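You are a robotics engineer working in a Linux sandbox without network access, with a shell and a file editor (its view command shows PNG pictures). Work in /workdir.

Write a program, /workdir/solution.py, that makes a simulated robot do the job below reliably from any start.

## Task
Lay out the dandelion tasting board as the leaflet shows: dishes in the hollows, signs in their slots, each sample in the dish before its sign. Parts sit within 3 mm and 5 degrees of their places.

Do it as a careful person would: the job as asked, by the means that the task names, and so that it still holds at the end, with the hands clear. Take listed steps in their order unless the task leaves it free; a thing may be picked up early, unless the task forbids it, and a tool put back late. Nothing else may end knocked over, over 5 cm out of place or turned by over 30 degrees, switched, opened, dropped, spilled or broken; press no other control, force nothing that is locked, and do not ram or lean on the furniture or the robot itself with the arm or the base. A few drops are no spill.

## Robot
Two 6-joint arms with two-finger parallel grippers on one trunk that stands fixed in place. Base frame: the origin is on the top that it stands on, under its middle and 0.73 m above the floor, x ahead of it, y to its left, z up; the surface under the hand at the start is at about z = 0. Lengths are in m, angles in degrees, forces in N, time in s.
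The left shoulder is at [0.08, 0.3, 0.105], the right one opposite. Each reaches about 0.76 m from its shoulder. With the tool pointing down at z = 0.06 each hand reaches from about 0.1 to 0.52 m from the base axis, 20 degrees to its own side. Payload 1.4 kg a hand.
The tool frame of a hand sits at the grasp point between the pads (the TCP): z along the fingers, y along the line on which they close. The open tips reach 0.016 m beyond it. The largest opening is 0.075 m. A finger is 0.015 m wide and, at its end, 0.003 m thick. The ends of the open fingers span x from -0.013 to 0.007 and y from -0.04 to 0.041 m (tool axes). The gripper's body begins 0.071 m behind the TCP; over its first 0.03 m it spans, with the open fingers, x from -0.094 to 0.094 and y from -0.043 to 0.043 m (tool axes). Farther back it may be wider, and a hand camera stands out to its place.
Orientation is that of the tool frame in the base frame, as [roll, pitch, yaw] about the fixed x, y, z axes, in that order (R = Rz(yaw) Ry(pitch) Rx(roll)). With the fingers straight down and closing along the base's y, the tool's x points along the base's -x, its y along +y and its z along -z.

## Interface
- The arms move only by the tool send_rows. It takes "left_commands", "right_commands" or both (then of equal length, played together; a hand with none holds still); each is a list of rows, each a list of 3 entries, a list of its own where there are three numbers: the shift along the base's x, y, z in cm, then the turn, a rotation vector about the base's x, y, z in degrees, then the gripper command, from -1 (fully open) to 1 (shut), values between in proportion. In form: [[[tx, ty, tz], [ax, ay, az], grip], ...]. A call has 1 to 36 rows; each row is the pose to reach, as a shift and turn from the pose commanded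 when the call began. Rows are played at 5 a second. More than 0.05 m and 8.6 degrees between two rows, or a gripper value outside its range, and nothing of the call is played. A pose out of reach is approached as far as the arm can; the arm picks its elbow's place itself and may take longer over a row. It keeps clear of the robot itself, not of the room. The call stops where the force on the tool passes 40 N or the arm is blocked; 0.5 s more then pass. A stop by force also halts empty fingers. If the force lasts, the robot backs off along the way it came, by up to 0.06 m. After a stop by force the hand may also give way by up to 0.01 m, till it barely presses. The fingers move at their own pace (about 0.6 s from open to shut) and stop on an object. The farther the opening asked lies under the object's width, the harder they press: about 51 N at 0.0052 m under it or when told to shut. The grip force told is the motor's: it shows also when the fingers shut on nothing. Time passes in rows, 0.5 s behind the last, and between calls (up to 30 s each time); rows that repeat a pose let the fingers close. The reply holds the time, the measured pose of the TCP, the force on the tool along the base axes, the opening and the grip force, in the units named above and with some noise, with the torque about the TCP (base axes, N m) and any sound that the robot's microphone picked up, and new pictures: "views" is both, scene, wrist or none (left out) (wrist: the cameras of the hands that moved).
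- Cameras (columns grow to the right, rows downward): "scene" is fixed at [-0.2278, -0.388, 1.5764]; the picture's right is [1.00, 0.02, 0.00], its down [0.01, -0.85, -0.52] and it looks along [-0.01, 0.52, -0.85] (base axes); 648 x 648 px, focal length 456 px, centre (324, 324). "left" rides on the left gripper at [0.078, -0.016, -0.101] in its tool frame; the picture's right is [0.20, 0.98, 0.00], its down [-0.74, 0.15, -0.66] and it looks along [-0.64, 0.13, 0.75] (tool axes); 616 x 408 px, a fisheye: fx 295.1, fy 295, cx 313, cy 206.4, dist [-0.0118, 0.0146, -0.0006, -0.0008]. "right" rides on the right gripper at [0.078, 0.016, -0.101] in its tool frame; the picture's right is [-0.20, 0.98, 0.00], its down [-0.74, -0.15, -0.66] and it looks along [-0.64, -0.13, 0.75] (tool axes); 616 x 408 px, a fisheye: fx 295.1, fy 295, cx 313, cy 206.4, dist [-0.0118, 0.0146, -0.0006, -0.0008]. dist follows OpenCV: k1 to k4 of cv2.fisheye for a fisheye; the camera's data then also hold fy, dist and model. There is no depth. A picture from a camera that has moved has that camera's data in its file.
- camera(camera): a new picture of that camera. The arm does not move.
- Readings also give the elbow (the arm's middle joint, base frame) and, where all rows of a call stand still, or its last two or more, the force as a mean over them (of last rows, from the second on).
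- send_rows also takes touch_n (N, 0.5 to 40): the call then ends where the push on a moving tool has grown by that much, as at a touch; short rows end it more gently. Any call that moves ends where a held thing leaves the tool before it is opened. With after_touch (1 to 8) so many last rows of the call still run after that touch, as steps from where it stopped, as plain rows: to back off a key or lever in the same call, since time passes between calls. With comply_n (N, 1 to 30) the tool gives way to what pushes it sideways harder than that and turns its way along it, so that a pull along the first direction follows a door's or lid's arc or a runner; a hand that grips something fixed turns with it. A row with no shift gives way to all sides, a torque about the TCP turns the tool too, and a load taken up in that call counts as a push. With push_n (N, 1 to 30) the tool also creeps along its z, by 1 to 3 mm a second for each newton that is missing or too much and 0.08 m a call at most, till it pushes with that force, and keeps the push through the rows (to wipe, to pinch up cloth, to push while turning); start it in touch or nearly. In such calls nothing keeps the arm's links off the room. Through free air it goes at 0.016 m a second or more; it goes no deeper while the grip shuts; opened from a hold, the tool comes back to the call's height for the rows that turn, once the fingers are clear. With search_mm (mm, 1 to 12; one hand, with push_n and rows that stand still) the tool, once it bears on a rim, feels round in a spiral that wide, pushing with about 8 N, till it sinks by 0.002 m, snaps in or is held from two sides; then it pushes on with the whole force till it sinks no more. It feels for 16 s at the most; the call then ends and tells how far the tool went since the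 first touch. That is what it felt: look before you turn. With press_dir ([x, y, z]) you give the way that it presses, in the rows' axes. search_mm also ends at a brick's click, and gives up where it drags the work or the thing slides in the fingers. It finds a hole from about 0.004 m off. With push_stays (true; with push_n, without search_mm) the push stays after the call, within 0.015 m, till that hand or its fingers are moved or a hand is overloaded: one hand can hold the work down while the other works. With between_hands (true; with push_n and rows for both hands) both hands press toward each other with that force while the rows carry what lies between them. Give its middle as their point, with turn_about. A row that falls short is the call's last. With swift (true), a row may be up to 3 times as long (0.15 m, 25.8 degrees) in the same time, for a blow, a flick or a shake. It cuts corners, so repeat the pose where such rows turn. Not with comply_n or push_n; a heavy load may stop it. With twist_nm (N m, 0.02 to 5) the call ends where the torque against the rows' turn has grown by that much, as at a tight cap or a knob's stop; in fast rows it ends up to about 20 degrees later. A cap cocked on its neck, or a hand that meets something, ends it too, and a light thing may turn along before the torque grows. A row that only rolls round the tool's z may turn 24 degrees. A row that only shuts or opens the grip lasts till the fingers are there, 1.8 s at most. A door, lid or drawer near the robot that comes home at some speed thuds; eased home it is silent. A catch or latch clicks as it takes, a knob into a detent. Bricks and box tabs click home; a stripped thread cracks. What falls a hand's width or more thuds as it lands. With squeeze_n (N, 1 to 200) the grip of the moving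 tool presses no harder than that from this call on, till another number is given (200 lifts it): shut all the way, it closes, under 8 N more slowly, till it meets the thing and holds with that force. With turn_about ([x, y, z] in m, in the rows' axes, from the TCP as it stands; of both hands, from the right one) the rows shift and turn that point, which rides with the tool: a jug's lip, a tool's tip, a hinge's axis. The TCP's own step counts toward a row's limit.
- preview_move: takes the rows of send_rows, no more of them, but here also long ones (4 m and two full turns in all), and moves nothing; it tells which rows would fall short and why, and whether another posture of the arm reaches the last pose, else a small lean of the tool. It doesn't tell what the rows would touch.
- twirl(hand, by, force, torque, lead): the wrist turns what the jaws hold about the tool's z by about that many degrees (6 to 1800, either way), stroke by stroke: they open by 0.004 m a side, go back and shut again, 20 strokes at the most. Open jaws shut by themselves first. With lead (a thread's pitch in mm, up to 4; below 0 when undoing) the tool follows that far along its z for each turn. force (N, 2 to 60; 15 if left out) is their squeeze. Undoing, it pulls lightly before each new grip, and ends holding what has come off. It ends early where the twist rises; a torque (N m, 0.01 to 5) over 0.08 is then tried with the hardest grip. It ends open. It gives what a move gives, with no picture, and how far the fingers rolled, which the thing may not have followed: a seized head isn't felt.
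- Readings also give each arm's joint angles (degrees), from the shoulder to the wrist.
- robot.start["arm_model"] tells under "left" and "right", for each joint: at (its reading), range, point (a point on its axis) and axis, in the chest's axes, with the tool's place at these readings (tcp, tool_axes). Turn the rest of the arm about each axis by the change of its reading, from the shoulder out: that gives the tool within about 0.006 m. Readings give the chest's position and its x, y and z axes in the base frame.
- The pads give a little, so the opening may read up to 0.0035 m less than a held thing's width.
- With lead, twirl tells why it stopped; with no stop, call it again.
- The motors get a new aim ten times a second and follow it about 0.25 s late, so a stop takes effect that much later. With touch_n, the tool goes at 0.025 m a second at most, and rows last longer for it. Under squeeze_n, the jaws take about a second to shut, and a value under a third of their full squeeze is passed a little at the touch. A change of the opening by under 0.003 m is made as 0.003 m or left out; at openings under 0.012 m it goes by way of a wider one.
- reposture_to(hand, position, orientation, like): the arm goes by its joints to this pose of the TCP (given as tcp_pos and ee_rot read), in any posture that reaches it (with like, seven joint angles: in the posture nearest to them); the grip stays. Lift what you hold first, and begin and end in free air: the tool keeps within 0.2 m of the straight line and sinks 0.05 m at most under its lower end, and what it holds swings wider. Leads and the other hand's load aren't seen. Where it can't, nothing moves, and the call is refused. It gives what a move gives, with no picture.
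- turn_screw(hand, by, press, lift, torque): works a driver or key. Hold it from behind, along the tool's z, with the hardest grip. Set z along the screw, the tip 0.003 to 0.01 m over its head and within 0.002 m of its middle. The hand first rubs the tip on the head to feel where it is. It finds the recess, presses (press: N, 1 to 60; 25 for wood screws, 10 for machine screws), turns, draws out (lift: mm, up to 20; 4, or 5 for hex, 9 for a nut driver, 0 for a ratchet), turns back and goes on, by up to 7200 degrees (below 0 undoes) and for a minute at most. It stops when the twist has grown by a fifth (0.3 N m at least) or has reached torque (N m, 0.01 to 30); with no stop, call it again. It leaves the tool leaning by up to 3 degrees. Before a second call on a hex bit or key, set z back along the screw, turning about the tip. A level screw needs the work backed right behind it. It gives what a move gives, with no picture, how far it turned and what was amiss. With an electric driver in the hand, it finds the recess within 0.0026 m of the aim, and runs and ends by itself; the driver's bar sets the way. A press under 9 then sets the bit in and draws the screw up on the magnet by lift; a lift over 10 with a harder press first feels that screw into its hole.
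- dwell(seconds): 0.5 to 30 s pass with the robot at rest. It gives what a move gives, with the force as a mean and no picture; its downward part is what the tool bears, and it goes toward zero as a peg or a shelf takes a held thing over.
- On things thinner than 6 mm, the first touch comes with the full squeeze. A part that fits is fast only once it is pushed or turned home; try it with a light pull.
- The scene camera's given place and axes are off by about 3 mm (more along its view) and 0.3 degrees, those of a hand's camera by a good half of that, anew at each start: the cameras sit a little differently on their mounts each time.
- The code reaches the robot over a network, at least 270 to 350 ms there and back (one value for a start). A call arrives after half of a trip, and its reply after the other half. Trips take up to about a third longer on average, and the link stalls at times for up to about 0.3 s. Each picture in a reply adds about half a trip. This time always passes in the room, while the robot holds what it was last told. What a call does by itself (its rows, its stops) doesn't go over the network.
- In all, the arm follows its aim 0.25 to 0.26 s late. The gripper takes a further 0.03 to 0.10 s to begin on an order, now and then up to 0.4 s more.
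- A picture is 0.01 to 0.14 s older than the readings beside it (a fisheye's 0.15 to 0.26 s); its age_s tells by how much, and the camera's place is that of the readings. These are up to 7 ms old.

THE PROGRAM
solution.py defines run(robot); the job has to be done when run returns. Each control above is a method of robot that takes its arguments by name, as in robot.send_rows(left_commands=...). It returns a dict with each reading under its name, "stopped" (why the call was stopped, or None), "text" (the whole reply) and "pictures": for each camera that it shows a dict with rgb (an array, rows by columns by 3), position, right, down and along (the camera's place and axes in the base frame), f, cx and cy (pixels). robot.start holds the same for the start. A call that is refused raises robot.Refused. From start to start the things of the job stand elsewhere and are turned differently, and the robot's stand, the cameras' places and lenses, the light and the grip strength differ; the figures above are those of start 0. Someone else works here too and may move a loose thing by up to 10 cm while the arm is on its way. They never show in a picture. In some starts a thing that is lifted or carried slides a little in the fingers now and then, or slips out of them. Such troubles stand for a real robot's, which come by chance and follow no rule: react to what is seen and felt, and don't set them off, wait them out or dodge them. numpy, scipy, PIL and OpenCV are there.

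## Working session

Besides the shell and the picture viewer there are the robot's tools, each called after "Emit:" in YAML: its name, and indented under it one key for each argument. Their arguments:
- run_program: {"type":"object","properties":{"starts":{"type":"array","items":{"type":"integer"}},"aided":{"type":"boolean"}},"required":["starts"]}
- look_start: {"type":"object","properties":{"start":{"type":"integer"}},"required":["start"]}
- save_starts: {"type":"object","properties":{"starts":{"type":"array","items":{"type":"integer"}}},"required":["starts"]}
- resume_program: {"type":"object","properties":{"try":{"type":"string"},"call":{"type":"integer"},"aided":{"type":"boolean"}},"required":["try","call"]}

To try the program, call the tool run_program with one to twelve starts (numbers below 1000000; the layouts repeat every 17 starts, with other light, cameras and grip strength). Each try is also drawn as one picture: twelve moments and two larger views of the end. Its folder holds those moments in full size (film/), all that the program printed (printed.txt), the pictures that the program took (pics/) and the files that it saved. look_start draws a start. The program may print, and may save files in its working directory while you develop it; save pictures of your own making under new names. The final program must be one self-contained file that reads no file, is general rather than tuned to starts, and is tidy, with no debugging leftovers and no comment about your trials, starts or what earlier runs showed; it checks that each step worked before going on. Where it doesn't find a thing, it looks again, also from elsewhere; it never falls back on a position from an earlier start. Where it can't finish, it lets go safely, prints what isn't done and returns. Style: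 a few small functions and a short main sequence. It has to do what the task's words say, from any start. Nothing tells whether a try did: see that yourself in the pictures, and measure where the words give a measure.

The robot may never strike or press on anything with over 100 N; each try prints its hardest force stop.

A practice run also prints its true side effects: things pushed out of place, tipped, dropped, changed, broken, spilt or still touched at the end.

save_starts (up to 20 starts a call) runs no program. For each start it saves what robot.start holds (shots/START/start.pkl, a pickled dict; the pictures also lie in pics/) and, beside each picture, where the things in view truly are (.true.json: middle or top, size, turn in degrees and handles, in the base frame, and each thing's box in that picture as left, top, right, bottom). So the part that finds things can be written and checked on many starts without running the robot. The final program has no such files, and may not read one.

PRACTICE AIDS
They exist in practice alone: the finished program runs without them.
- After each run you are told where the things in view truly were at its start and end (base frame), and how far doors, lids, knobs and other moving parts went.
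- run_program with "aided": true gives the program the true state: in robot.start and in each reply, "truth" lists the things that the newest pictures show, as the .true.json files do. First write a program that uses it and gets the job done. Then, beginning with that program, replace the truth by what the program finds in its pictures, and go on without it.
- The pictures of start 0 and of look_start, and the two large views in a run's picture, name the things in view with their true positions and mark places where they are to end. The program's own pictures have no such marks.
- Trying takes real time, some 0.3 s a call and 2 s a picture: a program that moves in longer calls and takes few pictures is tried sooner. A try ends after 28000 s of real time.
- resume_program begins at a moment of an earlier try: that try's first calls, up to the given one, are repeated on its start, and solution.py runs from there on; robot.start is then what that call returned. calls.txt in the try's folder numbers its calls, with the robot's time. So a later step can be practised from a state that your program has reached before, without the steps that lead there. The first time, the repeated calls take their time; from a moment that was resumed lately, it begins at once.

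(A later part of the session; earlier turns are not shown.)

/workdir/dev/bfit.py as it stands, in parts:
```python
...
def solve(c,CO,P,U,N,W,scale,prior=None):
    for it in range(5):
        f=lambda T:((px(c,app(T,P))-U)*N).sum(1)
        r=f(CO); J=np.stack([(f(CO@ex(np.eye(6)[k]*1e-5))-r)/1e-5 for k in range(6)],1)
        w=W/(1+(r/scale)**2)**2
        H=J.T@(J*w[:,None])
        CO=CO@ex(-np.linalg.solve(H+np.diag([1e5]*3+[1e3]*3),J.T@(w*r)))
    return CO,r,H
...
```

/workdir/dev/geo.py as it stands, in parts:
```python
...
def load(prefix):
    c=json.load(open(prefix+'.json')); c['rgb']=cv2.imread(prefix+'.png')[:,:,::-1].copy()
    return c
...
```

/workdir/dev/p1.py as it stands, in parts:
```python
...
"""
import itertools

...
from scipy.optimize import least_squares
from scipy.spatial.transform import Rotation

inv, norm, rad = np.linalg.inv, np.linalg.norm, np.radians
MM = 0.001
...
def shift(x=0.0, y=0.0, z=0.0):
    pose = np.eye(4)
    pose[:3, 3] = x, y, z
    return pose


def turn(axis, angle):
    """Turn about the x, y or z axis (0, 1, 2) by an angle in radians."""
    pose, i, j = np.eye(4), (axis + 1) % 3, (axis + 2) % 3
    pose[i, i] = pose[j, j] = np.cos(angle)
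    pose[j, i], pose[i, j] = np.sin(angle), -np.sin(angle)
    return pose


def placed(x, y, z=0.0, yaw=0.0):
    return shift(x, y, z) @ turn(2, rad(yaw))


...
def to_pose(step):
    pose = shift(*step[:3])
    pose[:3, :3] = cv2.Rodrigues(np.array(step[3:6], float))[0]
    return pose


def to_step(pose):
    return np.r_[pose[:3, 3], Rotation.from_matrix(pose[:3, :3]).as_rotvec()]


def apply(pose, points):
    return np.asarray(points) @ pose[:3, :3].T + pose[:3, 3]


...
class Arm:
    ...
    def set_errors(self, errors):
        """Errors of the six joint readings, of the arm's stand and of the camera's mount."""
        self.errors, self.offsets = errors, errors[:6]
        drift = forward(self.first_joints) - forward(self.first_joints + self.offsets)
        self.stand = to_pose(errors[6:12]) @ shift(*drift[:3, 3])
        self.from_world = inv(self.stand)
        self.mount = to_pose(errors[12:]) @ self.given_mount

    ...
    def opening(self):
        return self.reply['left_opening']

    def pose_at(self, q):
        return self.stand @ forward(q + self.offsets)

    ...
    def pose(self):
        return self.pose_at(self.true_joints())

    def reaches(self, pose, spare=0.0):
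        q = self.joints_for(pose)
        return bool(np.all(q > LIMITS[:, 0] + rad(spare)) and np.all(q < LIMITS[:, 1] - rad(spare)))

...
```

View /workdir/dev/m.png

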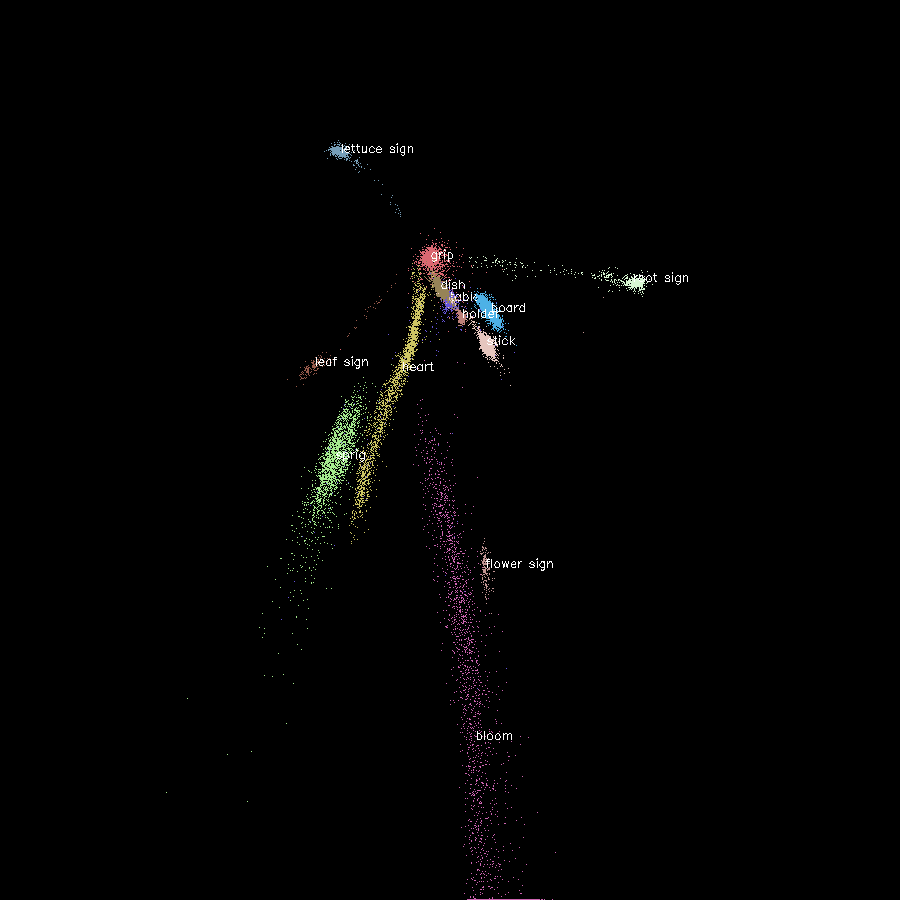

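```bash
cd /workdir/dev
cat > p2.py <<'E'


# ---------------------------------------------------------------- what the things look like

# Colours as (log R/G, log B/G), measured against the grey of the gripper.
COLOURS = {
    'grey': [(0, 0)], 'table': [(0.07, -0.16), (0.03, -0.11), (0.11, -0.21)],
    'wood': [(0.19, -0.16), (0.24, -0.22)], 'brick': [(0.35, -0.15)],
    'root': [(0.18, -0.29), (0.23, -0.37)], 'sprig': [(-0.3, -0.58), (-0.38, -0.8), (-0.5, -1.2)],
    'lettuce': [(-0.05, -0.16), (-0.09, -0.33), (-0.17, -0.55), (-0.23, -0.85)],
    'bloom': [(0.02, -0.75), (0.07, -1.1), (0.13, -1.5)], 'yellow': [(0.2, -1.1), (0.18, -0.85)],
    'red': [(0.72, -0.09), (0.55, -0.07)], 'green': [(-0.41, -0.37)], 'blue': [(-0.32, 0.38)],
}
BOARD_TOP, HOLLOW_FLOOR, SLOT_FLOOR, HOLDER_TOP = 0.026, 0.018, 0.012, 0.02
HOLLOW_X, SLOT_X = -0.018, 0.0616
ROWS = {'root': -0.12, 'bloom': -0.04, 'sprig': 0.04, 'lettuce': 0.12}


def grid(xs, ys, zs):
    """Every point with these coordinates, which are given in millimetres."""
    return np.array(list(itertools.product(xs, ys, zs))) * MM


def ring(half_x, half_y, z, corner=0.0):
    """Corners of a level rounded rectangle, given in millimetres, anticlockwise."""
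    angles = rad([0, 45, 90] if corner else [0])
    return MM * np.array([(sx * (half_x - corner) + corner * np.cos(a + k * np.pi / 2),
                           sy * (half_y - corner) + corner * np.sin(a + k * np.pi / 2), z)
                          for k, (sx, sy) in enumerate([(1, 1), (-1, 1), (-1, -1), (1, -1)]) for a in angles])


def spindle(sections, squash, middle):
    """Body along x through oval sections (x, y, half width), given in millimetres."""
    return MM * np.array([(x, y + r * np.cos(a), middle + squash * r * np.sin(a))
                          for x, y, r in sections for a in rad(np.arange(0, 360, 30))])


def dots(starts, ends, spacing):
    """Evenly spread points on segments, and the segments' directions there."""
    lengths = norm(ends - starts, axis=1)
    marks = np.arange(spacing / 2, lengths.sum(), spacing)
    index = np.searchsorted(np.cumsum(lengths), marks)
    ways = ((ends - starts) / lengths[:, None])[index]
    return ends[index] - ways * (np.cumsum(lengths)[index] - marks)[:, None], ways


def around(corners, spacing=4 * MM):
    return dots(corners, np.roll(corners, -1, axis=0), spacing)


class Shape:
    """Convex parts of one colour, lines with the bright side on their left, and a search pattern."""

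    def __init__(self, colour, parts, inside=(), outside=(), lines=(), spacing=2 * MM, period=180):
        self.colour, self.spacing, self.period = colour, spacing, period
        self.parts = [ConvexHull(part) for part in parts]
        self.lines = [np.hstack(around(line, step)) for line, step in lines]
        self.inside, self.outside = np.array(inside), np.array(outside)
        self.corners = np.vstack(parts)
        self.low, self.high = self.corners.min(0), self.corners.max(0)

    def crossed(self, eye, points, margin=0.0):
        """For each part: how far toward each point a ray from the eye enters it (inf: never)."""
        entries = []
        for part in self.parts:
            planes = part.equations
            slope = (points - eye) @ planes[:, :3].T
            hit = (margin - planes[:, :3] @ eye - planes[:, 3]) / np.where(slope == 0, 1e-12, slope)
            enter, leave = np.where(slope < 0, hit, 0).max(1), np.where(slope >= 0, hit, np.inf).min(1)
            entries.append(np.where(enter < leave, enter, np.inf))
        return np.array(entries)

    def outline(self, eye):
        """Points of the silhouette seen from the eye, with directions that leave it on their left."""
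        found = []
        for number, part in enumerate(self.parts):
            facing = part.equations @ np.r_[eye, 1] > 0
            face, corner = np.nonzero(facing[:, None] & ~facing[part.neighbors])
            a, b = (part.points[part.simplices[face, (corner + k) % 3]] for k in (1, 2))
            points, ways = dots(a, b, self.spacing)
            ways *= np.sign(np.sum(np.cross(ways, part.points.mean(0) - points) * (eye - points), 1))[:, None]
            covered = np.isfinite(np.delete(self.crossed(eye, points, -0.3 * MM), number, 0)).any(0)
            found.append(np.c_[points, ways][~covered])
        return np.vstack(found)


def sample_shape(colour, bodies, half_width, middle):
    length = np.abs(np.vstack(bodies)[:, 0]).max() / MM
    inside = around(ring(length - 9, half_width - 7, middle, min(half_width - 8, 9)))[0]
    outside = around(ring(length + 9, half_width + 11, middle, half_width + 5))[0]
    return Shape(colour, bodies, inside, outside)


def sign_shape(colour):
    parts = [grid((-3, 3), (-23, 23), (38, 64)), grid((-3, 3), (-7, 7), (0, 45))]
    inside = np.r_[grid([0], range(-18, 19, 6), (41, 61)), grid([0], (-19, 19), [51]), grid([0], [0], [26])]
    outside = np.r_[grid([0], (-30, 30), (41, 51, 61)), grid([0], (-16, 16), [26]), grid([0], (-15, 0, 15), [78])]
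    return Shape(colour, parts, inside, outside, spacing=1.2 * MM)


def finger(side, gap, sections):
    return np.array([(x, side * (gap / 2 / MM + y), z) for z, far, near, thick in sections
                     for x in (far, near) for y in (0, thick)]) * MM


# Sections of a finger in the tool frame: z, far x, near x, thickness.
FINGER = [(17, -3, 5, 3), (-10, -26, 6, 9), (-52, -48, 7, 25), (-70, -50, 7, 27)]
ROOT = [(-43, 0, 11), (-25, 1.5, 9.5), (-10, 1, 9.5), (5, -2.5, 8.5), (20, -4, 8.5), (43, -3, 8)]
SPRIG = [(-37, 0, 6.5), (-22, 0, 8), (-10, 0, 11), (5, 0, 15), (18, 0, 15.5), (32, 0, 13), (43, 0, 9)]
LETTUCE = [(-42, 0, 7.5), (-27, 0, 14), (-5, 0, 16.5), (6, 0, 17.5), (22, 0, 14.5), (33, 0, 10), (42, 0, 3)]
HOLES = [(ring(53, 27.3, 26)[::-1] + (HOLLOW_X, y, 0), 5 * MM) for y in ROWS.values()]
SLOTS = [(ring(3.5, 7.5, 26)[::-1] + (SLOT_X, y, 0), 1.5 * MM) for y in ROWS.values()]

BOARD = Shape('wood', [grid((-85, 85), (-170, 170), (0, 26))], around(ring(76, 160, 26), 0.01)[0],
              around(ring(112, 190, 26), 0.01)[0], HOLES + SLOTS, spacing=5 * MM)
DISH = Shape(None, [grid(xs, ys, (0, 22)) for xs, ys in (((-52, -49.5), (-24, 24)), ((49.5, 52), (-24, 24)),
                                                         ((-50, 50), (-26, -23.5)), ((-50, 50), (23.5, 26)))],
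             around(ring(50.8, 24.8, 22, 6))[0], np.r_[around(ring(57, 31, 22, 9))[0], around(ring(45, 19, 22, 3))[0]],
             [(ring(52, 26, 22, 7), 2.5 * MM), (ring(49.5, 23.5, 22, 4.5)[::-1], 2.5 * MM)])
SIGNS = {'root': sign_shape('red'), 'bloom': sign_shape('yellow'),
         'sprig': sign_shape('green'), 'lettuce': sign_shape('blue')}
SAMPLES = {
    'sprig': sample_shape('sprig', [spindle(SPRIG[:3], 0.55, 10), spindle(SPRIG[2:], 0.55, 10)], 14, 10),
    'lettuce': sample_shape('lettuce', [spindle(LETTUCE, 0.8, 14)], 17, 14),
    'root': sample_shape('root', [spindle(ROOT[k:k + 2], 0.95, 10) for k in range(5)], 11, 10),
    'bloom': sample_shape('bloom', [spindle([(-20, 0, 4), (-14, 0, 14), (0, 0, 20), (14, 0, 14), (20, 0, 4)],
                                            0.4, 11)], 20, 11),
}


class Thing:
    def __init__(self, name, shape, pose=None):
        self.name, self.shape, self.pose = name, shape, pose


# ---------------------------------------------------------------- pictures

def read(image, pixels):
    pixels = pixels.astype(np.float32)
    return cv2.remap(image, pixels[..., 0], pixels[..., 1], cv2.INTER_LINEAR)


class Picture:
    """The arm's newest wrist picture."""

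    def __init__(self, arm):
        self.arm, self.joints, self.view = arm, arm.true_joints(), arm.reply['pictures']['left']
        self.rgb = cv2.GaussianBlur(self.view['rgb'].astype(np.float32), (0, 0), 0.6) + 4
        tint = np.log(self.rgb[..., ::2] / self.rgb[..., 1:2])
        self.tint = tint - np.median(tint[360:400, 220:400], axis=(0, 1))
        self.tint[..., 1] = np.maximum(self.tint[..., 1], -1.5)
        self.features = {'light': np.log(self.rgb.mean(2))}
        self.free = self.free_of_gripper(arm.opening())

    def camera(self):
        return self.arm.pose_at(self.joints) @ self.arm.mount

    def pixels(self, points):
        """Where points in the camera's frame show."""
        view, off = self.view, np.maximum(np.hypot(points[..., 0], points[..., 1]), 1e-9)
        angle = np.arctan2(off, points[..., 2])
        bent = angle * np.polyval([*view['dist'][::-1], 1], np.minimum(angle, 1.3)**2)
        return points[..., :2] * (bent / off)[..., None] * (view['f'], view['fy']) + (view['cx'], view['cy'])

    def free_of_gripper(self, gap):
        free = np.zeros(self.rgb.shape[:2], np.uint8)
        cv2.circle(free, (round(self.view['cx']), round(self.view['cy'])), 318, 1, -1)
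        free[315:, 100:500] = free[:1] = free[-1:] = free[:, :1] = free[:, -1:] = 0
        for side, k in itertools.product((-1, 1), range(len(FINGER) - 1)):
            spots = self.pixels(apply(inv(self.arm.mount), finger(side, gap, FINGER[k:k + 2])))
            cv2.fillConvexPoly(free, cv2.convexHull(spots.round().astype(np.int32)), 0)
        return cv2.erode(free, np.ones((5, 5), np.uint8)).astype(np.float32)

    def feature(self, name):
        """Brightness ('light'), thin bright lines (None), or likeness to a colour from 0 to 1."""
        if name not in self.features:
            if name is None:
                ridges = cv2.morphologyEx(self.features['light'], cv2.MORPH_TOPHAT, np.ones((11, 11)))
                plain = norm(self.tint - COLOURS['table'][1], axis=2) < 0.12
                self.features[name] = np.clip(ridges / 0.3, 0, 1) * plain
            else:
                def distance(tints):
                    return np.min([cv2.magnitude(self.tint[..., 0] - u, 0.7 * (self.tint[..., 1] - v))
                                   for u, v in tints], axis=0)
                other = distance([t for key, tints in COLOURS.items() if key != name for t in tints])
                self.features[name] = np.clip(2 * other / (other + distance(COLOURS[name])) - 0.5, 0, 1)
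        return self.features[name]


def search(pictures, shape, height, centre, radius, count=1):
    """The best (score, pose) matches of a shape that stands at this height near the centre."""
    cell = (5 if shape is BOARD else 2) * MM
    probes = np.r_[shape.inside, shape.outside]
    weights = np.r_[np.full(len(shape.inside), 1 / len(shape.inside)),
                    np.full(len(shape.outside), -1 / len(shape.outside))]
    size = int(norm(probes[:, :2], axis=1).max() / cell) + 2
    span = np.arange(-int(radius / cell) - size, int(radius / cell) + size + 1) * cell
    xs, ys = np.meshgrid(centre[0] + span, centre[1] + span)
    layers = {z: top_view(pictures, shape.colour, np.dstack([xs, ys, np.full_like(xs, height + z)]))
              for z in np.unique(probes[:, 2])}
    yaws, scores = np.arange(-90, 90, 6 if shape in (BOARD, DISH) else 12), []
    for yaw in yaws:
        cells = np.round(apply(placed(0, 0, 0, yaw), probes)[:, :2] / cell).astype(int) + size
        score = 0
        for z, layer in layers.items():
            kernel, own = np.zeros((2 * size + 1,) * 2, np.float32), probes[:, 2] == z
            np.add.at(kernel, (cells[own, 1], cells[own, 0]), weights[own])
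            score = score + cv2.filter2D(layer, -1, kernel, borderType=cv2.BORDER_CONSTANT)
        scores.append(score)
    best, which = np.max(scores, 0), np.argmax(scores, 0)
    best[np.hypot(xs - centre[0], ys - centre[1]) > radius] = -1
    found = []
    for _ in range(count):
        at = np.unravel_index(best.argmax(), best.shape)
        found.append((best[at], placed(xs[at], ys[at], height, yaws[which[at]])))
        best[np.hypot(xs - xs[at], ys - ys[at]) < 0.05] = -1
    return found


def top_view(pictures, feature, points):
    """A feature (less one half) at points of the world, blended from all pictures that show them."""
    total, weight = 0, 1e-9
    for picture in pictures:
        local = apply(inv(picture.camera()), points)
        pixels = picture.pixels(local)
        trust = read(picture.free, pixels) / (np.sum(local**2, -1) / 0.04)**3
        total, weight = total + trust * (read(picture.feature(feature), pixels) - 0.5), weight + trust
    return cv2.GaussianBlur((total / weight).astype(np.float32), (0, 0), 0.6)


def find_edges(picture, marks, feature, to_camera, reach):
    """Look for an edge across each mark (point and direction), up to `reach` pixels away.

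    Gives the pixels found, the normals and a weight: 0 for no edge, -1 where the view is blocked.
    """
    at = picture.pixels(apply(to_camera, marks[:, :3]))
    way = picture.pixels(apply(to_camera, marks[:, :3] + 1e-4 * marks[:, 3:])) - at
    normals = way[:, ::-1] * (1, -1) / norm(way, axis=1)[:, None]
    steps = np.arange(-reach - 3, reach + 3.1, 0.5)
    across = at[:, None] + steps[:, None] * normals[:, None]
    profile, free = read(picture.feature(feature), across), read(picture.free, across) > 0.99
    rise = (profile[:, 8:-4] - profile[:, 4:-8]) * (free[:, 8:-4] & free[:, 4:-8])
    rise = gaussian_filter1d(rise, 0.8, axis=0) / (0.25 if feature == 'light' else 0.6)
    peak = np.argmax(rise * np.exp(-0.5 * (steps[6:-6] / (0.8 * reach))**2), axis=1)
    rows = np.arange(len(marks))[:, None]
    strength = rise[rows[:, 0], peak]
    # The edge lies where the colour is halfway between those on its two sides.
    half = 3 if feature == 'light' else 5
    colours = read(picture.rgb, across[rows, peak[:, None] + 6 + np.arange(-half, half + 1)])
    change = colours[:, -1:] - colours[:, :1]
    share = np.sum((colours - colours[:, :1]) * change, 2) / np.maximum(np.sum(change**2, 2), 1)
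    offset = steps[peak + 6] + 0.5 * (half + 0.5 - np.clip(share, 0, 1).sum(1))
    weight = np.where(free[:, len(steps) // 2], np.minimum(strength, 1) * (strength > 0.25), -1)
    return at + offset[:, None] * normals, normals, weight


def measure(picture, shape, pose, others, reach):
    """The marks of a shape that the camera can see, and the edges found near them."""
    camera = picture.camera()
    groups = [(line, 'light') for line in shape.lines]
    if shape.colour:
        groups.append((shape.outline(apply(inv(pose), camera[:3, 3])), shape.colour))
    points = np.vstack([marks[:, :3] for marks, _ in groups])
    pixels, normals, weights = map(np.concatenate, zip(*(
        find_edges(picture, marks, feature, inv(camera) @ pose, reach) for marks, feature in groups)))
    for other in others:
        local = inv(other.pose)
        margin = -MM if other.shape is BOARD else MM
        entry = other.shape.crossed(apply(local, camera[:3, 3]), apply(local @ pose, points), margin)
        weights[(entry < 1).any(0)] = -1
    seen = weights >= 0
    return points[seen], pixels[seen], normals[seen], weights[seen]


Fit = collections.namedtuple('Fit', 'pose support count information')


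def fit(picture, shape, pose, spread, others=(), reaches=(12, 8, 5, 3, 2)):
    """Move a shape until its edges lie on those in the picture.

    `spread` says how far off the given pose may be: millimetres along and degrees about its axes.
    """
    spread = np.r_[MM * np.array(spread[:3]), rad(spread[3:])]
    to_camera, step = inv(picture.camera()) @ pose, np.zeros(6)
    for reach in reaches:
        points, pixels, normals, weights = measure(picture, shape, pose @ to_pose(step), others, reach)
        if len(points) < 20:
            return Fit(pose, 0.0, 0, np.zeros((6, 6)))
        for _ in range(4):
            misses = [np.sum((picture.pixels(apply(to_camera @ to_pose(step + d), points)) - pixels) * normals, 1)
                      for d in np.r_[np.zeros((1, 6)), 1e-5 * np.eye(6)]]
            miss, slopes = misses[0], (np.array(misses[1:]) - misses[0]) / 1e-5
            weighted = slopes * 0.2 * weights / (1 + (miss / max(0.6 * reach, 1.5))**2)**2
            information = weighted @ slopes.T
            step -= np.linalg.solve(information + np.diag(spread**-2.0), weighted @ miss + step / spread**2)
    agree = (weights > 0) & (np.abs(miss) < 0.75 * reaches[-1])
    return Fit(pose @ to_pose(step), agree.mean(), agree.sum(), information)
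E
sed -i 's/^import itertools/import collections\nimport itertools/; s/^from scipy.spatial.transform import Rotation/from scipy.spatial import ConvexHull\nfrom scipy.spatial.transform import Rotation/' p1.py
cat > off.py <<'E'
import pickle,glob,time,sys,os
os.chdir('/workdir/dev')
for f in ('p1.py','p2.py','p3.py','p4.py'):
    if os.path.exists(f): exec(compile(open(f).read(),f,'exec'))
np.set_printoptions(precision=2,suppress=True,linewidth=200)
class A(Arm):
    def __init__(s,D,cal=True): s.first_joints=D['first']; s.given_mount=D['mount']; s.set_errors(D['errors'] if cal else np.zeros(18))
    def true_joints(s): return s.q
    def pic(s,sh): s.q=sh['q']; s.reply={'pictures':{'left':sh['view']},'left_opening':sh['opening']}; return Picture(s)
def true_things(D):
    out=[]
    for t in D['truth']:
        n=t['name']; c=t['centre']
        sh={'tasting board':BOARD,'tasting dish':DISH,'root sign':SIGNS['root'],'flower sign':SIGNS['bloom'],'leaf sign':SIGNS['sprig'],'lettuce sign':SIGNS['lettuce'],'lettuce heart':SAMPLES['lettuce'],'root stick':SAMPLES['root'],'dandelion leaf sprig':SAMPLES['sprig'],'dandelion bloom':SAMPLES['bloom']}.get(n)
        if sh: out.append(Thing(n,sh,placed(c[0],c[1],t['foot_top_z'][0],t['yaw']+(0 if sh in SAMPLES.values() else 90))))
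    return out
def err(a,b):
    s=to_step(inv(a)@b); return np.r_[s[:3]*1000,np.degrees(s[3:])]
def overlay(pic,items,sc=2,crop=None,mask=False):
    im=pic.view['rgb'].copy()
    if mask: im[pic.free==0]//=2
    im=cv2.resize(im,None,fx=sc,fy=sc,interpolation=cv2.INTER_CUBIC); cam=pic.camera(); U=[]
    for sh,T,col in items:
        P=np.vstack([l[:,:3] for l in sh.lines]+([sh.outline(apply(inv(T),cam[:3,3]))[:,:3]] if sh.colour else []))
        u=(pic.pixels(apply(inv(cam)@T,P))+.5)*sc-.5; U.append(u)
        for p in u: cv2.circle(im,tuple(int(v) for v in p.round()),1,col,-1)
    if crop:
        c=(U[0].min(0)+U[0].max(0))/2; return cv2.getRectSubPix(im,crop,tuple(float(v) for v in c))
    return im
def sheet(ims,n,name='m.png'):
    ims=list(ims)+[np.zeros_like(ims[0])]*(-len(ims)%n)
    cv2.imwrite(name,np.vstack([np.hstack(ims[k:k+n]) for k in range(0,len(ims),n)])[:,:,::-1])
def sets(): return [(p[2:-4],pickle.load(open(p,'rb'))) for p in sorted(glob.glob('ds*.pkl'))]
E
cat > t9.py <<'E'
exec(open('/workdir/dev/off.py').read())
for name,D in sets():
    a=A(D); P=[a.pic(s) for s in D['shots'] if s['tag'] in('in','out')]; T=true_things(D); t0=time.time(); out=[]
    for sh in [BOARD,DISH,*SIGNS.values(),*SAMPLES.values()]:
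        tt=[t for t in T if t.shape is sh]
        F=search(P,sh,tt[0].pose[2,3],(0.3,0.3),0.52,len(tt)+1); o=[]
        for sc,p in F[:-1]:
            e=min((err(t.pose,p) for t in tt),key=lambda e:norm(e[:2])); o.append(f'{sc:.2f}/{norm(e[:2]):.0f}/{(e[5]+90)%180-90:.0f}')
        out.append(f"{sh.colour} {' '.join(o)} ({F[-1][0]:.2f})")
    print(name,' | '.join(out),f'{time.time()-t0:.0f}s')
E
python3 t9.py
```

```text
0 wood 0.96/4/-3 (0.58) | None 0.64/4/1 0.57/4/3 0.51/2/-1 0.41/2/1 (0.25) | red 0.90/1/-9 (0.57) | yellow 0.85/1/-9 (0.28) | green 0.81/1/3 (0.28) | blue 0.92/0/3 (0.28) | sprig 0.73/16/-1 (0.26) | lettuce 0.94/6/-1 (0.38) | root 0.94/2/-6 (0.34) | bloom 0.91/4/-46 (0.22) 17s
11 wood 0.94/4/2 (0.57) | None 0.62/2/-2 0.54/2/2 0.42/1/2 0.26/1/2 (0.23) | red 0.76/1/-7 (0.66) | yellow 0.76/3/-7 (0.29) | green 0.68/1/-7 (0.29) | blue 0.70/2/-7 (0.29) | sprig 0.70/10/6 (0.27) | lettuce 0.92/4/-6 (0.45) | root 0.92/4/-10 (0.38) | bloom 0.85/4/-5 (0.22) 16s
12 wood 0.98/5/1 (0.59) | None 0.70/2/-1 0.65/4/-1 0.57/3/0 0.48/3/1 (0.24) | red 0.79/1/-2 (0.27) | yellow 0.90/2/-2 (0.27) | green 0.89/2/-2 (0.27) | blue 0.80/1/-2 (0.27) | sprig 0.75/7/4 (0.28) | lettuce 0.89/5/-1 (0.39) | root 0.91/7/-1 (0.57) | bloom 0.97/5/-81 (0.23) 15s
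15 wood 0.96/3/0 (0.58) | None 0.61/1/0 0.59/1/-2 0.48/0/-1 0.37/0/-2 (0.21) | red 0.85/4/-2 (0.67) | yellow 0.86/4/-2 (0.27) | green 0.75/2/-2 (0.27) | blue 0.80/3/-2 (0.27) | sprig 0.73/14/-2 (0.26) | lettuce 0.92/1/4 (0.41) | root 0.91/1/-5 (0.40) | bloom 0.95/4/-4 (0.22) 16s
2 wood 0.95/8/1 (0.57) | None 0.73/1/1 0.67/2/2 0.62/2/1 0.50/3/-2 (0.24) | red 0.93/1/-8 (0.27) | yellow 0.86/3/4 (0.27) | green 0.75/2/4 (0.29) | blue 0.95/1/4 (0.27) | sprig 0.72/6/5 (0.26) | lettuce 0.92/2/9 (0.41) | root 0.95/3/-3 (0.45) | bloom 0.98/4/31 (0.22) 17s
20 wood 0.97/7/-2 (0.59) | None 0.63/2/0 0.57/3/0 0.50/4/-2 0.43/2/2 (0.23) | red 0.70/1/2 (0.69) | yellow 0.84/3/-10 (0.27) | green 0.72/2/2 (0.27) | blue 0.78/1/2 (0.27) | sprig 0.75/7/3 (0.29) | lettuce 0.92/4/5 (0.42) | root 0.95/3/-4 (0.36) | bloom 0.86/2/-64 (0.23) 16s
5 wood 0.97/7/-4 (0.59) | None 0.66/1/0 0.57/2/2 0.55/1/-2 0.46/1/-3 (0.22) | red 0.96/2/-8 (0.69) | yellow 0.84/1/4 (0.29) | green 0.86/2/4 (0.29) | blue 0.98/1/-8 (0.29) | sprig 0.73/14/3 (0.27) | lettuce 0.93/6/-5 (0.41) | root 0.94/3/-11 (0.40) | bloom 0.98/1/-50 (0.22) 16s
8 wood 0.98/4/2 (0.61) | None 0.68/2/2 0.66/3/-2 0.64/2/3 0.56/3/3 (0.30) | red 0.90/4/-1 (0.27) | yellow 0.89/4/-1 (0.27) | green 0.82/4/-1 (0.27) | blue 0.93/2/-1 (0.27) | sprig 0.71/14/-2 (0.28) | lettuce 0.93/3/0 (0.44) | root 0.96/7/-8 (0.37) | bloom 0.95/6/-81 (0.22) 14s
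9 wood 0.97/4/-2 (0.59) | None 0.67/3/0 0.62/2/-2 0.52/3/0 0.41/2/-2 (0.24) | red 0.64/2/-3 (0.64) | yellow 0.86/4/-3 (0.29) | green 0.75/4/-3 (0.29) | blue 0.67/3/-3 (0.29) | sprig 0.76/10/3 (0.27) | lettuce 0.92/1/1 (0.42) | root 0.91/1/-9 (0.34) | bloom 0.97/6/-39 (0.22) 13s
```

```bash
cd /workdir/dev; cat > t10.py <<'E'
exec(open('/workdir/dev/off.py').read())
rng=np.random.default_rng(0); R={}; ims=[]; t0=time.time(); n=0
for name,D in sets():
    a=A(D); T=true_things(D)
    for s in D['shots']:
        if s['tag'] in('in','out'): continue
        pic=a.pic(s); cam=pic.camera()
        for t in T:
            u=pic.pixels(apply(inv(cam)@t.pose,[0,0,t.shape.high[2]*.6]))
            if t.shape is BOARD:
                if s['tag']!='cal': continue
            elif not(170<u[0]<450 and 40<u[1]<170): continue
            p0=t.pose@placed(*rng.uniform(-.004,.004,2),0,rng.uniform(-8,8)*(.3 if t.shape is BOARD else 1))
            f=fit(pic,t.shape,p0,(10,10,1,.5,.5,10),[o for o in T if o is not t]); n+=1
            e=err(t.pose,f.pose); extra=0
            if t.shape in SAMPLES.values(): extra=f.support-fit(pic,t.shape,p0@turn(2,np.pi),(10,10,1,.5,.5,10),[o for o in T if o is not t]).support
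            R.setdefault(t.name,[]).append(np.r_[e,f.support,f.count,extra])
            if name in('0','9') and t.shape is not BOARD and sum(1 for k,_ in ims if k==(t.name,name))<(2 if t.shape is DISH else 1): ims.append(((t.name,name),overlay(pic,[(t.shape,f.pose,(255,0,255))],3,(440,380))))
print((time.time()-t0)/n)
for k,v in R.items():
    v=np.array(v); print(k.ljust(21),len(v),'mean',v.mean(0)[[0,1,2,5,6,7,8]],'sd',v.std(0)[[0,1,2,5]],'min sup %.2f flip %.2f'%(v[:,6].min(),v[:,8].min()))
sheet([i for k,i in sorted(ims,key=lambda a:a[0])],4)
E
python3 t10.py
```

```text
0.05084899423035933
tasting board         44 mean [ -0.07   0.     0.24  -0.04   0.97 449.45   0.  ] sd [0.26 0.53 0.23 0.11] min sup 0.91 flip 0.00
leaf sign             13 mean [  1.73   0.54  -0.21  -0.37   0.86 134.23   0.  ] sd [1.11 1.06 0.31 1.04] min sup 0.60 flip 0.00
flower sign           14 mean [  1.82  -0.17  -0.     0.44   0.93 117.     0.  ] sd [1.56 1.14 0.39 0.88] min sup 0.83 flip 0.00
root sign             13 mean [  1.1    0.14   0.07  -0.5    0.81 156.92   0.  ] sd [1.04 1.15 0.2  0.48] min sup 0.79 flip 0.00
lettuce sign          12 mean [  1.86  -0.32  -0.45   0.68   0.8  151.5    0.  ] sd [1.45 1.09 0.24 0.76] min sup 0.72 flip 0.00
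dandelion bloom       11 mean [ 1.58  2.47  0.1   0.64  0.73 46.82  0.01] sd [1.62 1.28 0.08 5.18] min sup 0.62 flip -0.08
lettuce heart         11 mean [ 0.99 -1.01 -0.   -1.05  0.83 85.09  0.14] sd [1.15 1.31 0.17 0.99] min sup 0.74 flip -0.01
root stick            17 mean [ -1.02   1.01  -0.14  -0.03   0.89 121.59   0.25] sd [1.68 0.75 0.15 0.62] min sup 0.76 flip 0.08
dandelion leaf sprig  13 mean [ 1.19 -1.54 -0.23  3.71  0.55 56.15  0.24] sd [3.14 1.19 0.12 1.06] min sup 0.43 flip -0.11
tasting dish          45 mean [ -1.01   1.07   0.47  -0.03   0.94 209.98   0.  ] sd [1.51 1.45 0.38 0.42] min sup 0.83 flip 0.00
```

View /workdir/dev/m.png

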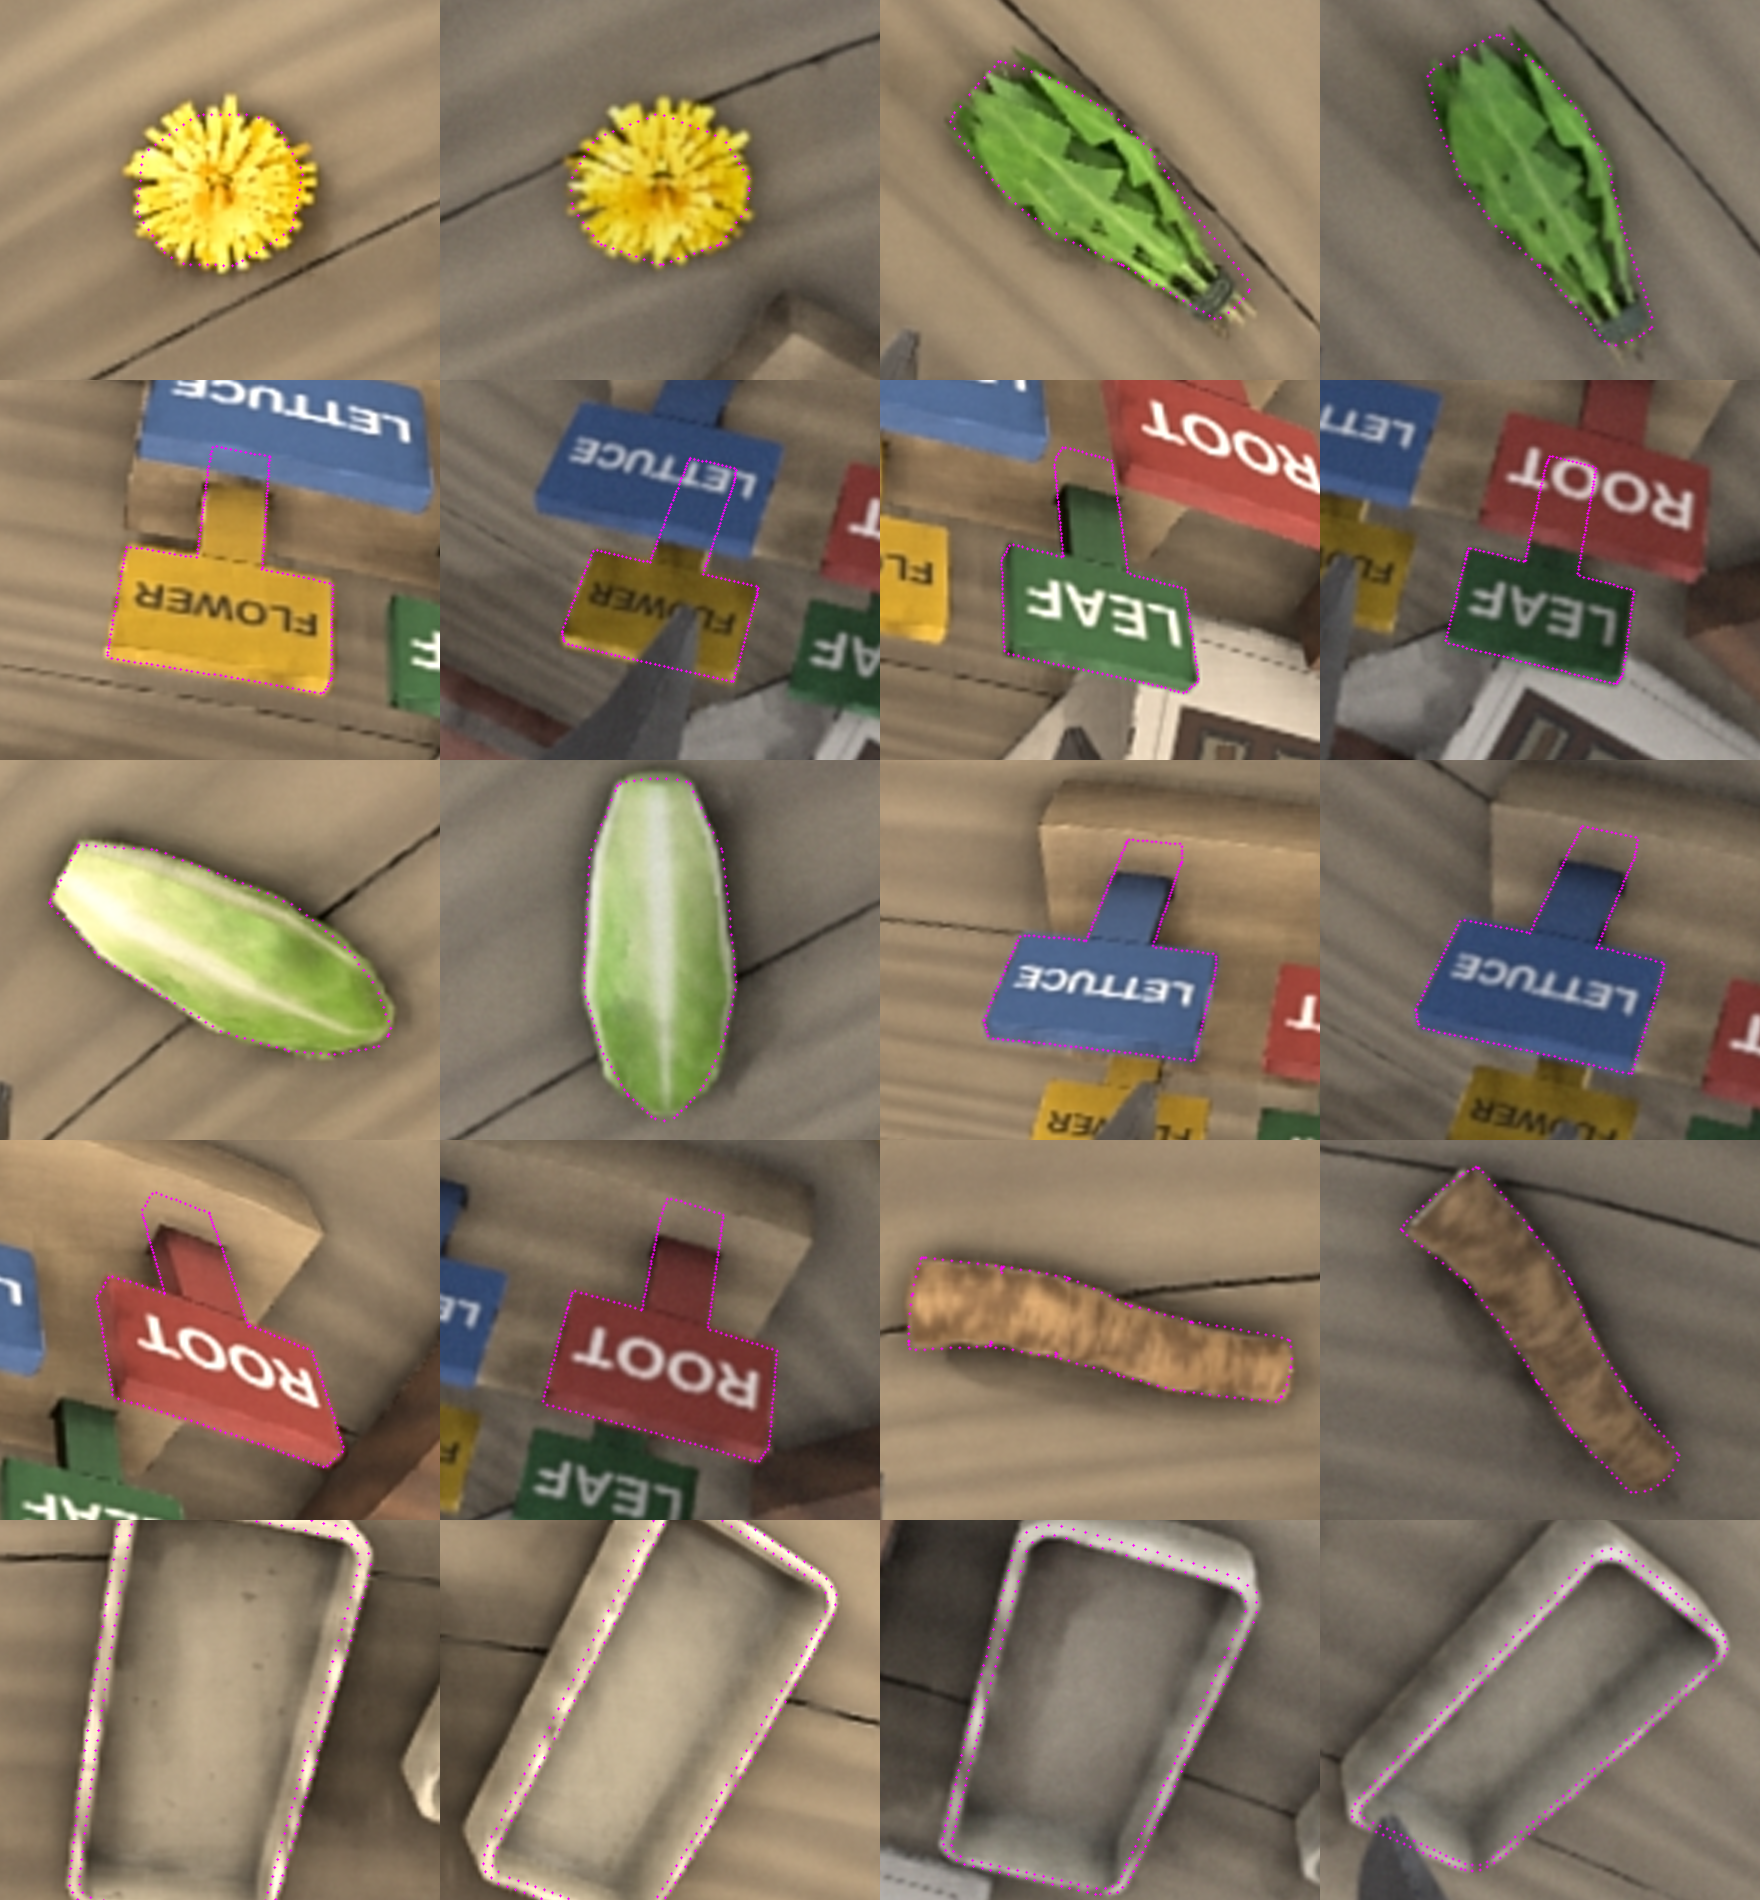

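```bash
cd /workdir/dev; cat > t11.py <<'E'
exec(open('/workdir/dev/off.py').read())
S=sets(); PP=[]
for name,D in S:
    a=A(D,False); ps=[]
    for s in D['shots'][:5]:
        p=a.pic(s); p.free[:]=1; p.free[262:]=0; ps.append(p)
    PP.append(ps)
def shape(F): return Shape('grey',[finger(s,0.0751,F[k:k+2]) for s in(-1,1) for k in range(len(F)-1)],spacing=1.5*MM)
def tool(p): return p.arm.pose_at(p.joints)
def mk(x): return [(x[0],x[1],x[2],x[3]),(-10,x[4],x[5],x[6]),(-52,x[7],x[8],x[9])]
x=np.array([17,-3,5,3,-26,6,9,-48,7,25.]); x0=x.copy(); M=np.zeros((len(S),3))
for it in range(4):
    sh=shape(mk(x)); obs=[]
    for i,ps in enumerate(PP):
        for p in ps[:3]:
            T=tool(p)@shift(*M[i]*MM); P,U,N,W=measure(p,sh,T,[],(8,4,3,2)[it]); g=W>0
            V=np.vstack([h.points for h in sh.parts]); 
            # express each mark as a blend of the two corners of its edge
            I,J=np.triu_indices(len(V),1); d=V[J]-V[I]; L=(d**2).sum(1); k=L>1e-9; I,J,d,L=I[k],J[k],d[k],L[k]
            t=np.clip(((P[g][:,None]-V[I])*d).sum(2)/L,0,1); e=norm(V[I]+t[...,None]*d-P[g][:,None],axis=2)+L*1e-3; b=e.argmin(1)
            obs.append((i,p,I[b],J[b],t[np.arange(len(b)),b],U[g],N[g]))
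    def res(z):
        V=np.vstack([finger(s,0.0751,mk(z[:10])[k:k+2]) for s in(-1,1) for k in range(2)]); m=z[10:].reshape(-1,3)
        return np.concatenate([((p.pixels(apply(inv(p.arm.mount),V[I]+t[:,None]*(V[J]-V[I])+m[i]*MM))-U)*N).sum(1) for i,p,I,J,t,U,N in obs]+[m.sum(0)*5,(z[:10]-x0)/3])
    r=least_squares(res,np.r_[x,M.ravel()],loss='soft_l1',f_scale=.5); x=r.x[:10]; M=r.x[10:].reshape(-1,3); print(x,np.median(np.abs(r.fun)))
sh=shape(mk(x)); ims=[]
for (name,D),ps,m in zip(S,PP,M):
    F=[fit(p,sh,tool(p),(3,3,3,.05,.05,.05)) for p in ps]; E=np.array([err(tool(p),f.pose) for p,f in zip(ps,F)])
    print(name,m,E.mean(0)[:3],E.std(0)[:3],np.mean([f.support for f in F]).round(2),'kin',-D['errors'][12:15]*1000)
    if name in('0','9'): ims.append(overlay(ps[1],[(sh,F[1].pose,(255,0,255))],4,(1500,600)))
sheet(ims,1)
E
python3 t11.py
```

```text
[ 15.47  -5.74   6.02   2.39 -26.85   6.12   7.04 -31.39   6.78  23.72] 0.31829349754433056
[ 16.27  -6.7    6.01   2.33 -26.48   6.72   6.47 -35.8    6.26  24.14] 0.2749657641762626
[ 16.57  -6.67   5.98   2.31 -26.97   6.73   6.53 -35.96   6.23  24.25] 0.2673559747444645
[ 16.78  -6.79   5.72   2.5  -27.14   6.78   6.47 -37.04   6.06  24.4 ] 0.25117136582819327
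0 [-0.06  0.81 -1.92] [-0.07  0.85 -1.86] [0.06 0.03 0.15] 0.84 kin [-0.88  1.09  2.45]
11 [ 0.5  -0.11 -0.6 ] [ 0.4  -0.06 -0.29] [0.18 0.05 0.48] 0.82 kin [-0.24 -0.01  6.17]
12 [-1.24  1.03 -1.66] [-1.24  1.11 -1.49] [0.09 0.08 0.31] 0.88 kin [-1.67  1.05  4.41]
15 [ 0.63  0.09 -0.58] [ 0.6   0.12 -0.53] [0.04 0.03 0.11] 0.84 kin [-0.09 -0.    3.75]
2 [ 2.36 -1.3  -1.77] [ 2.28 -1.27 -1.43] [0.05 0.05 0.16] 0.77 kin [ 1.63 -0.86  3.17]
20 [-1.64  1.82 -0.07] [-1.67  1.85  0.03] [0.2  0.03 0.51] 0.84 kin [-2.35  1.77  6.29]
5 [ 2.34 -1.7  -2.2 ] [ 2.23 -1.69 -1.9 ] [0.07 0.05 0.29] 0.82 kin [ 1.8  -1.79  2.96]
8 [-1.88  1.42 -2.73] [-2.01  1.48 -2.35] [0.06 0.08 0.09] 0.86 kin [-2.72  1.26  3.04]
9 [-1.03  0.19 -2.98] [-1.11  0.24 -2.68] [0.07 0.04 0.21] 0.87 kin [-1.73  0.66  2.46]
```

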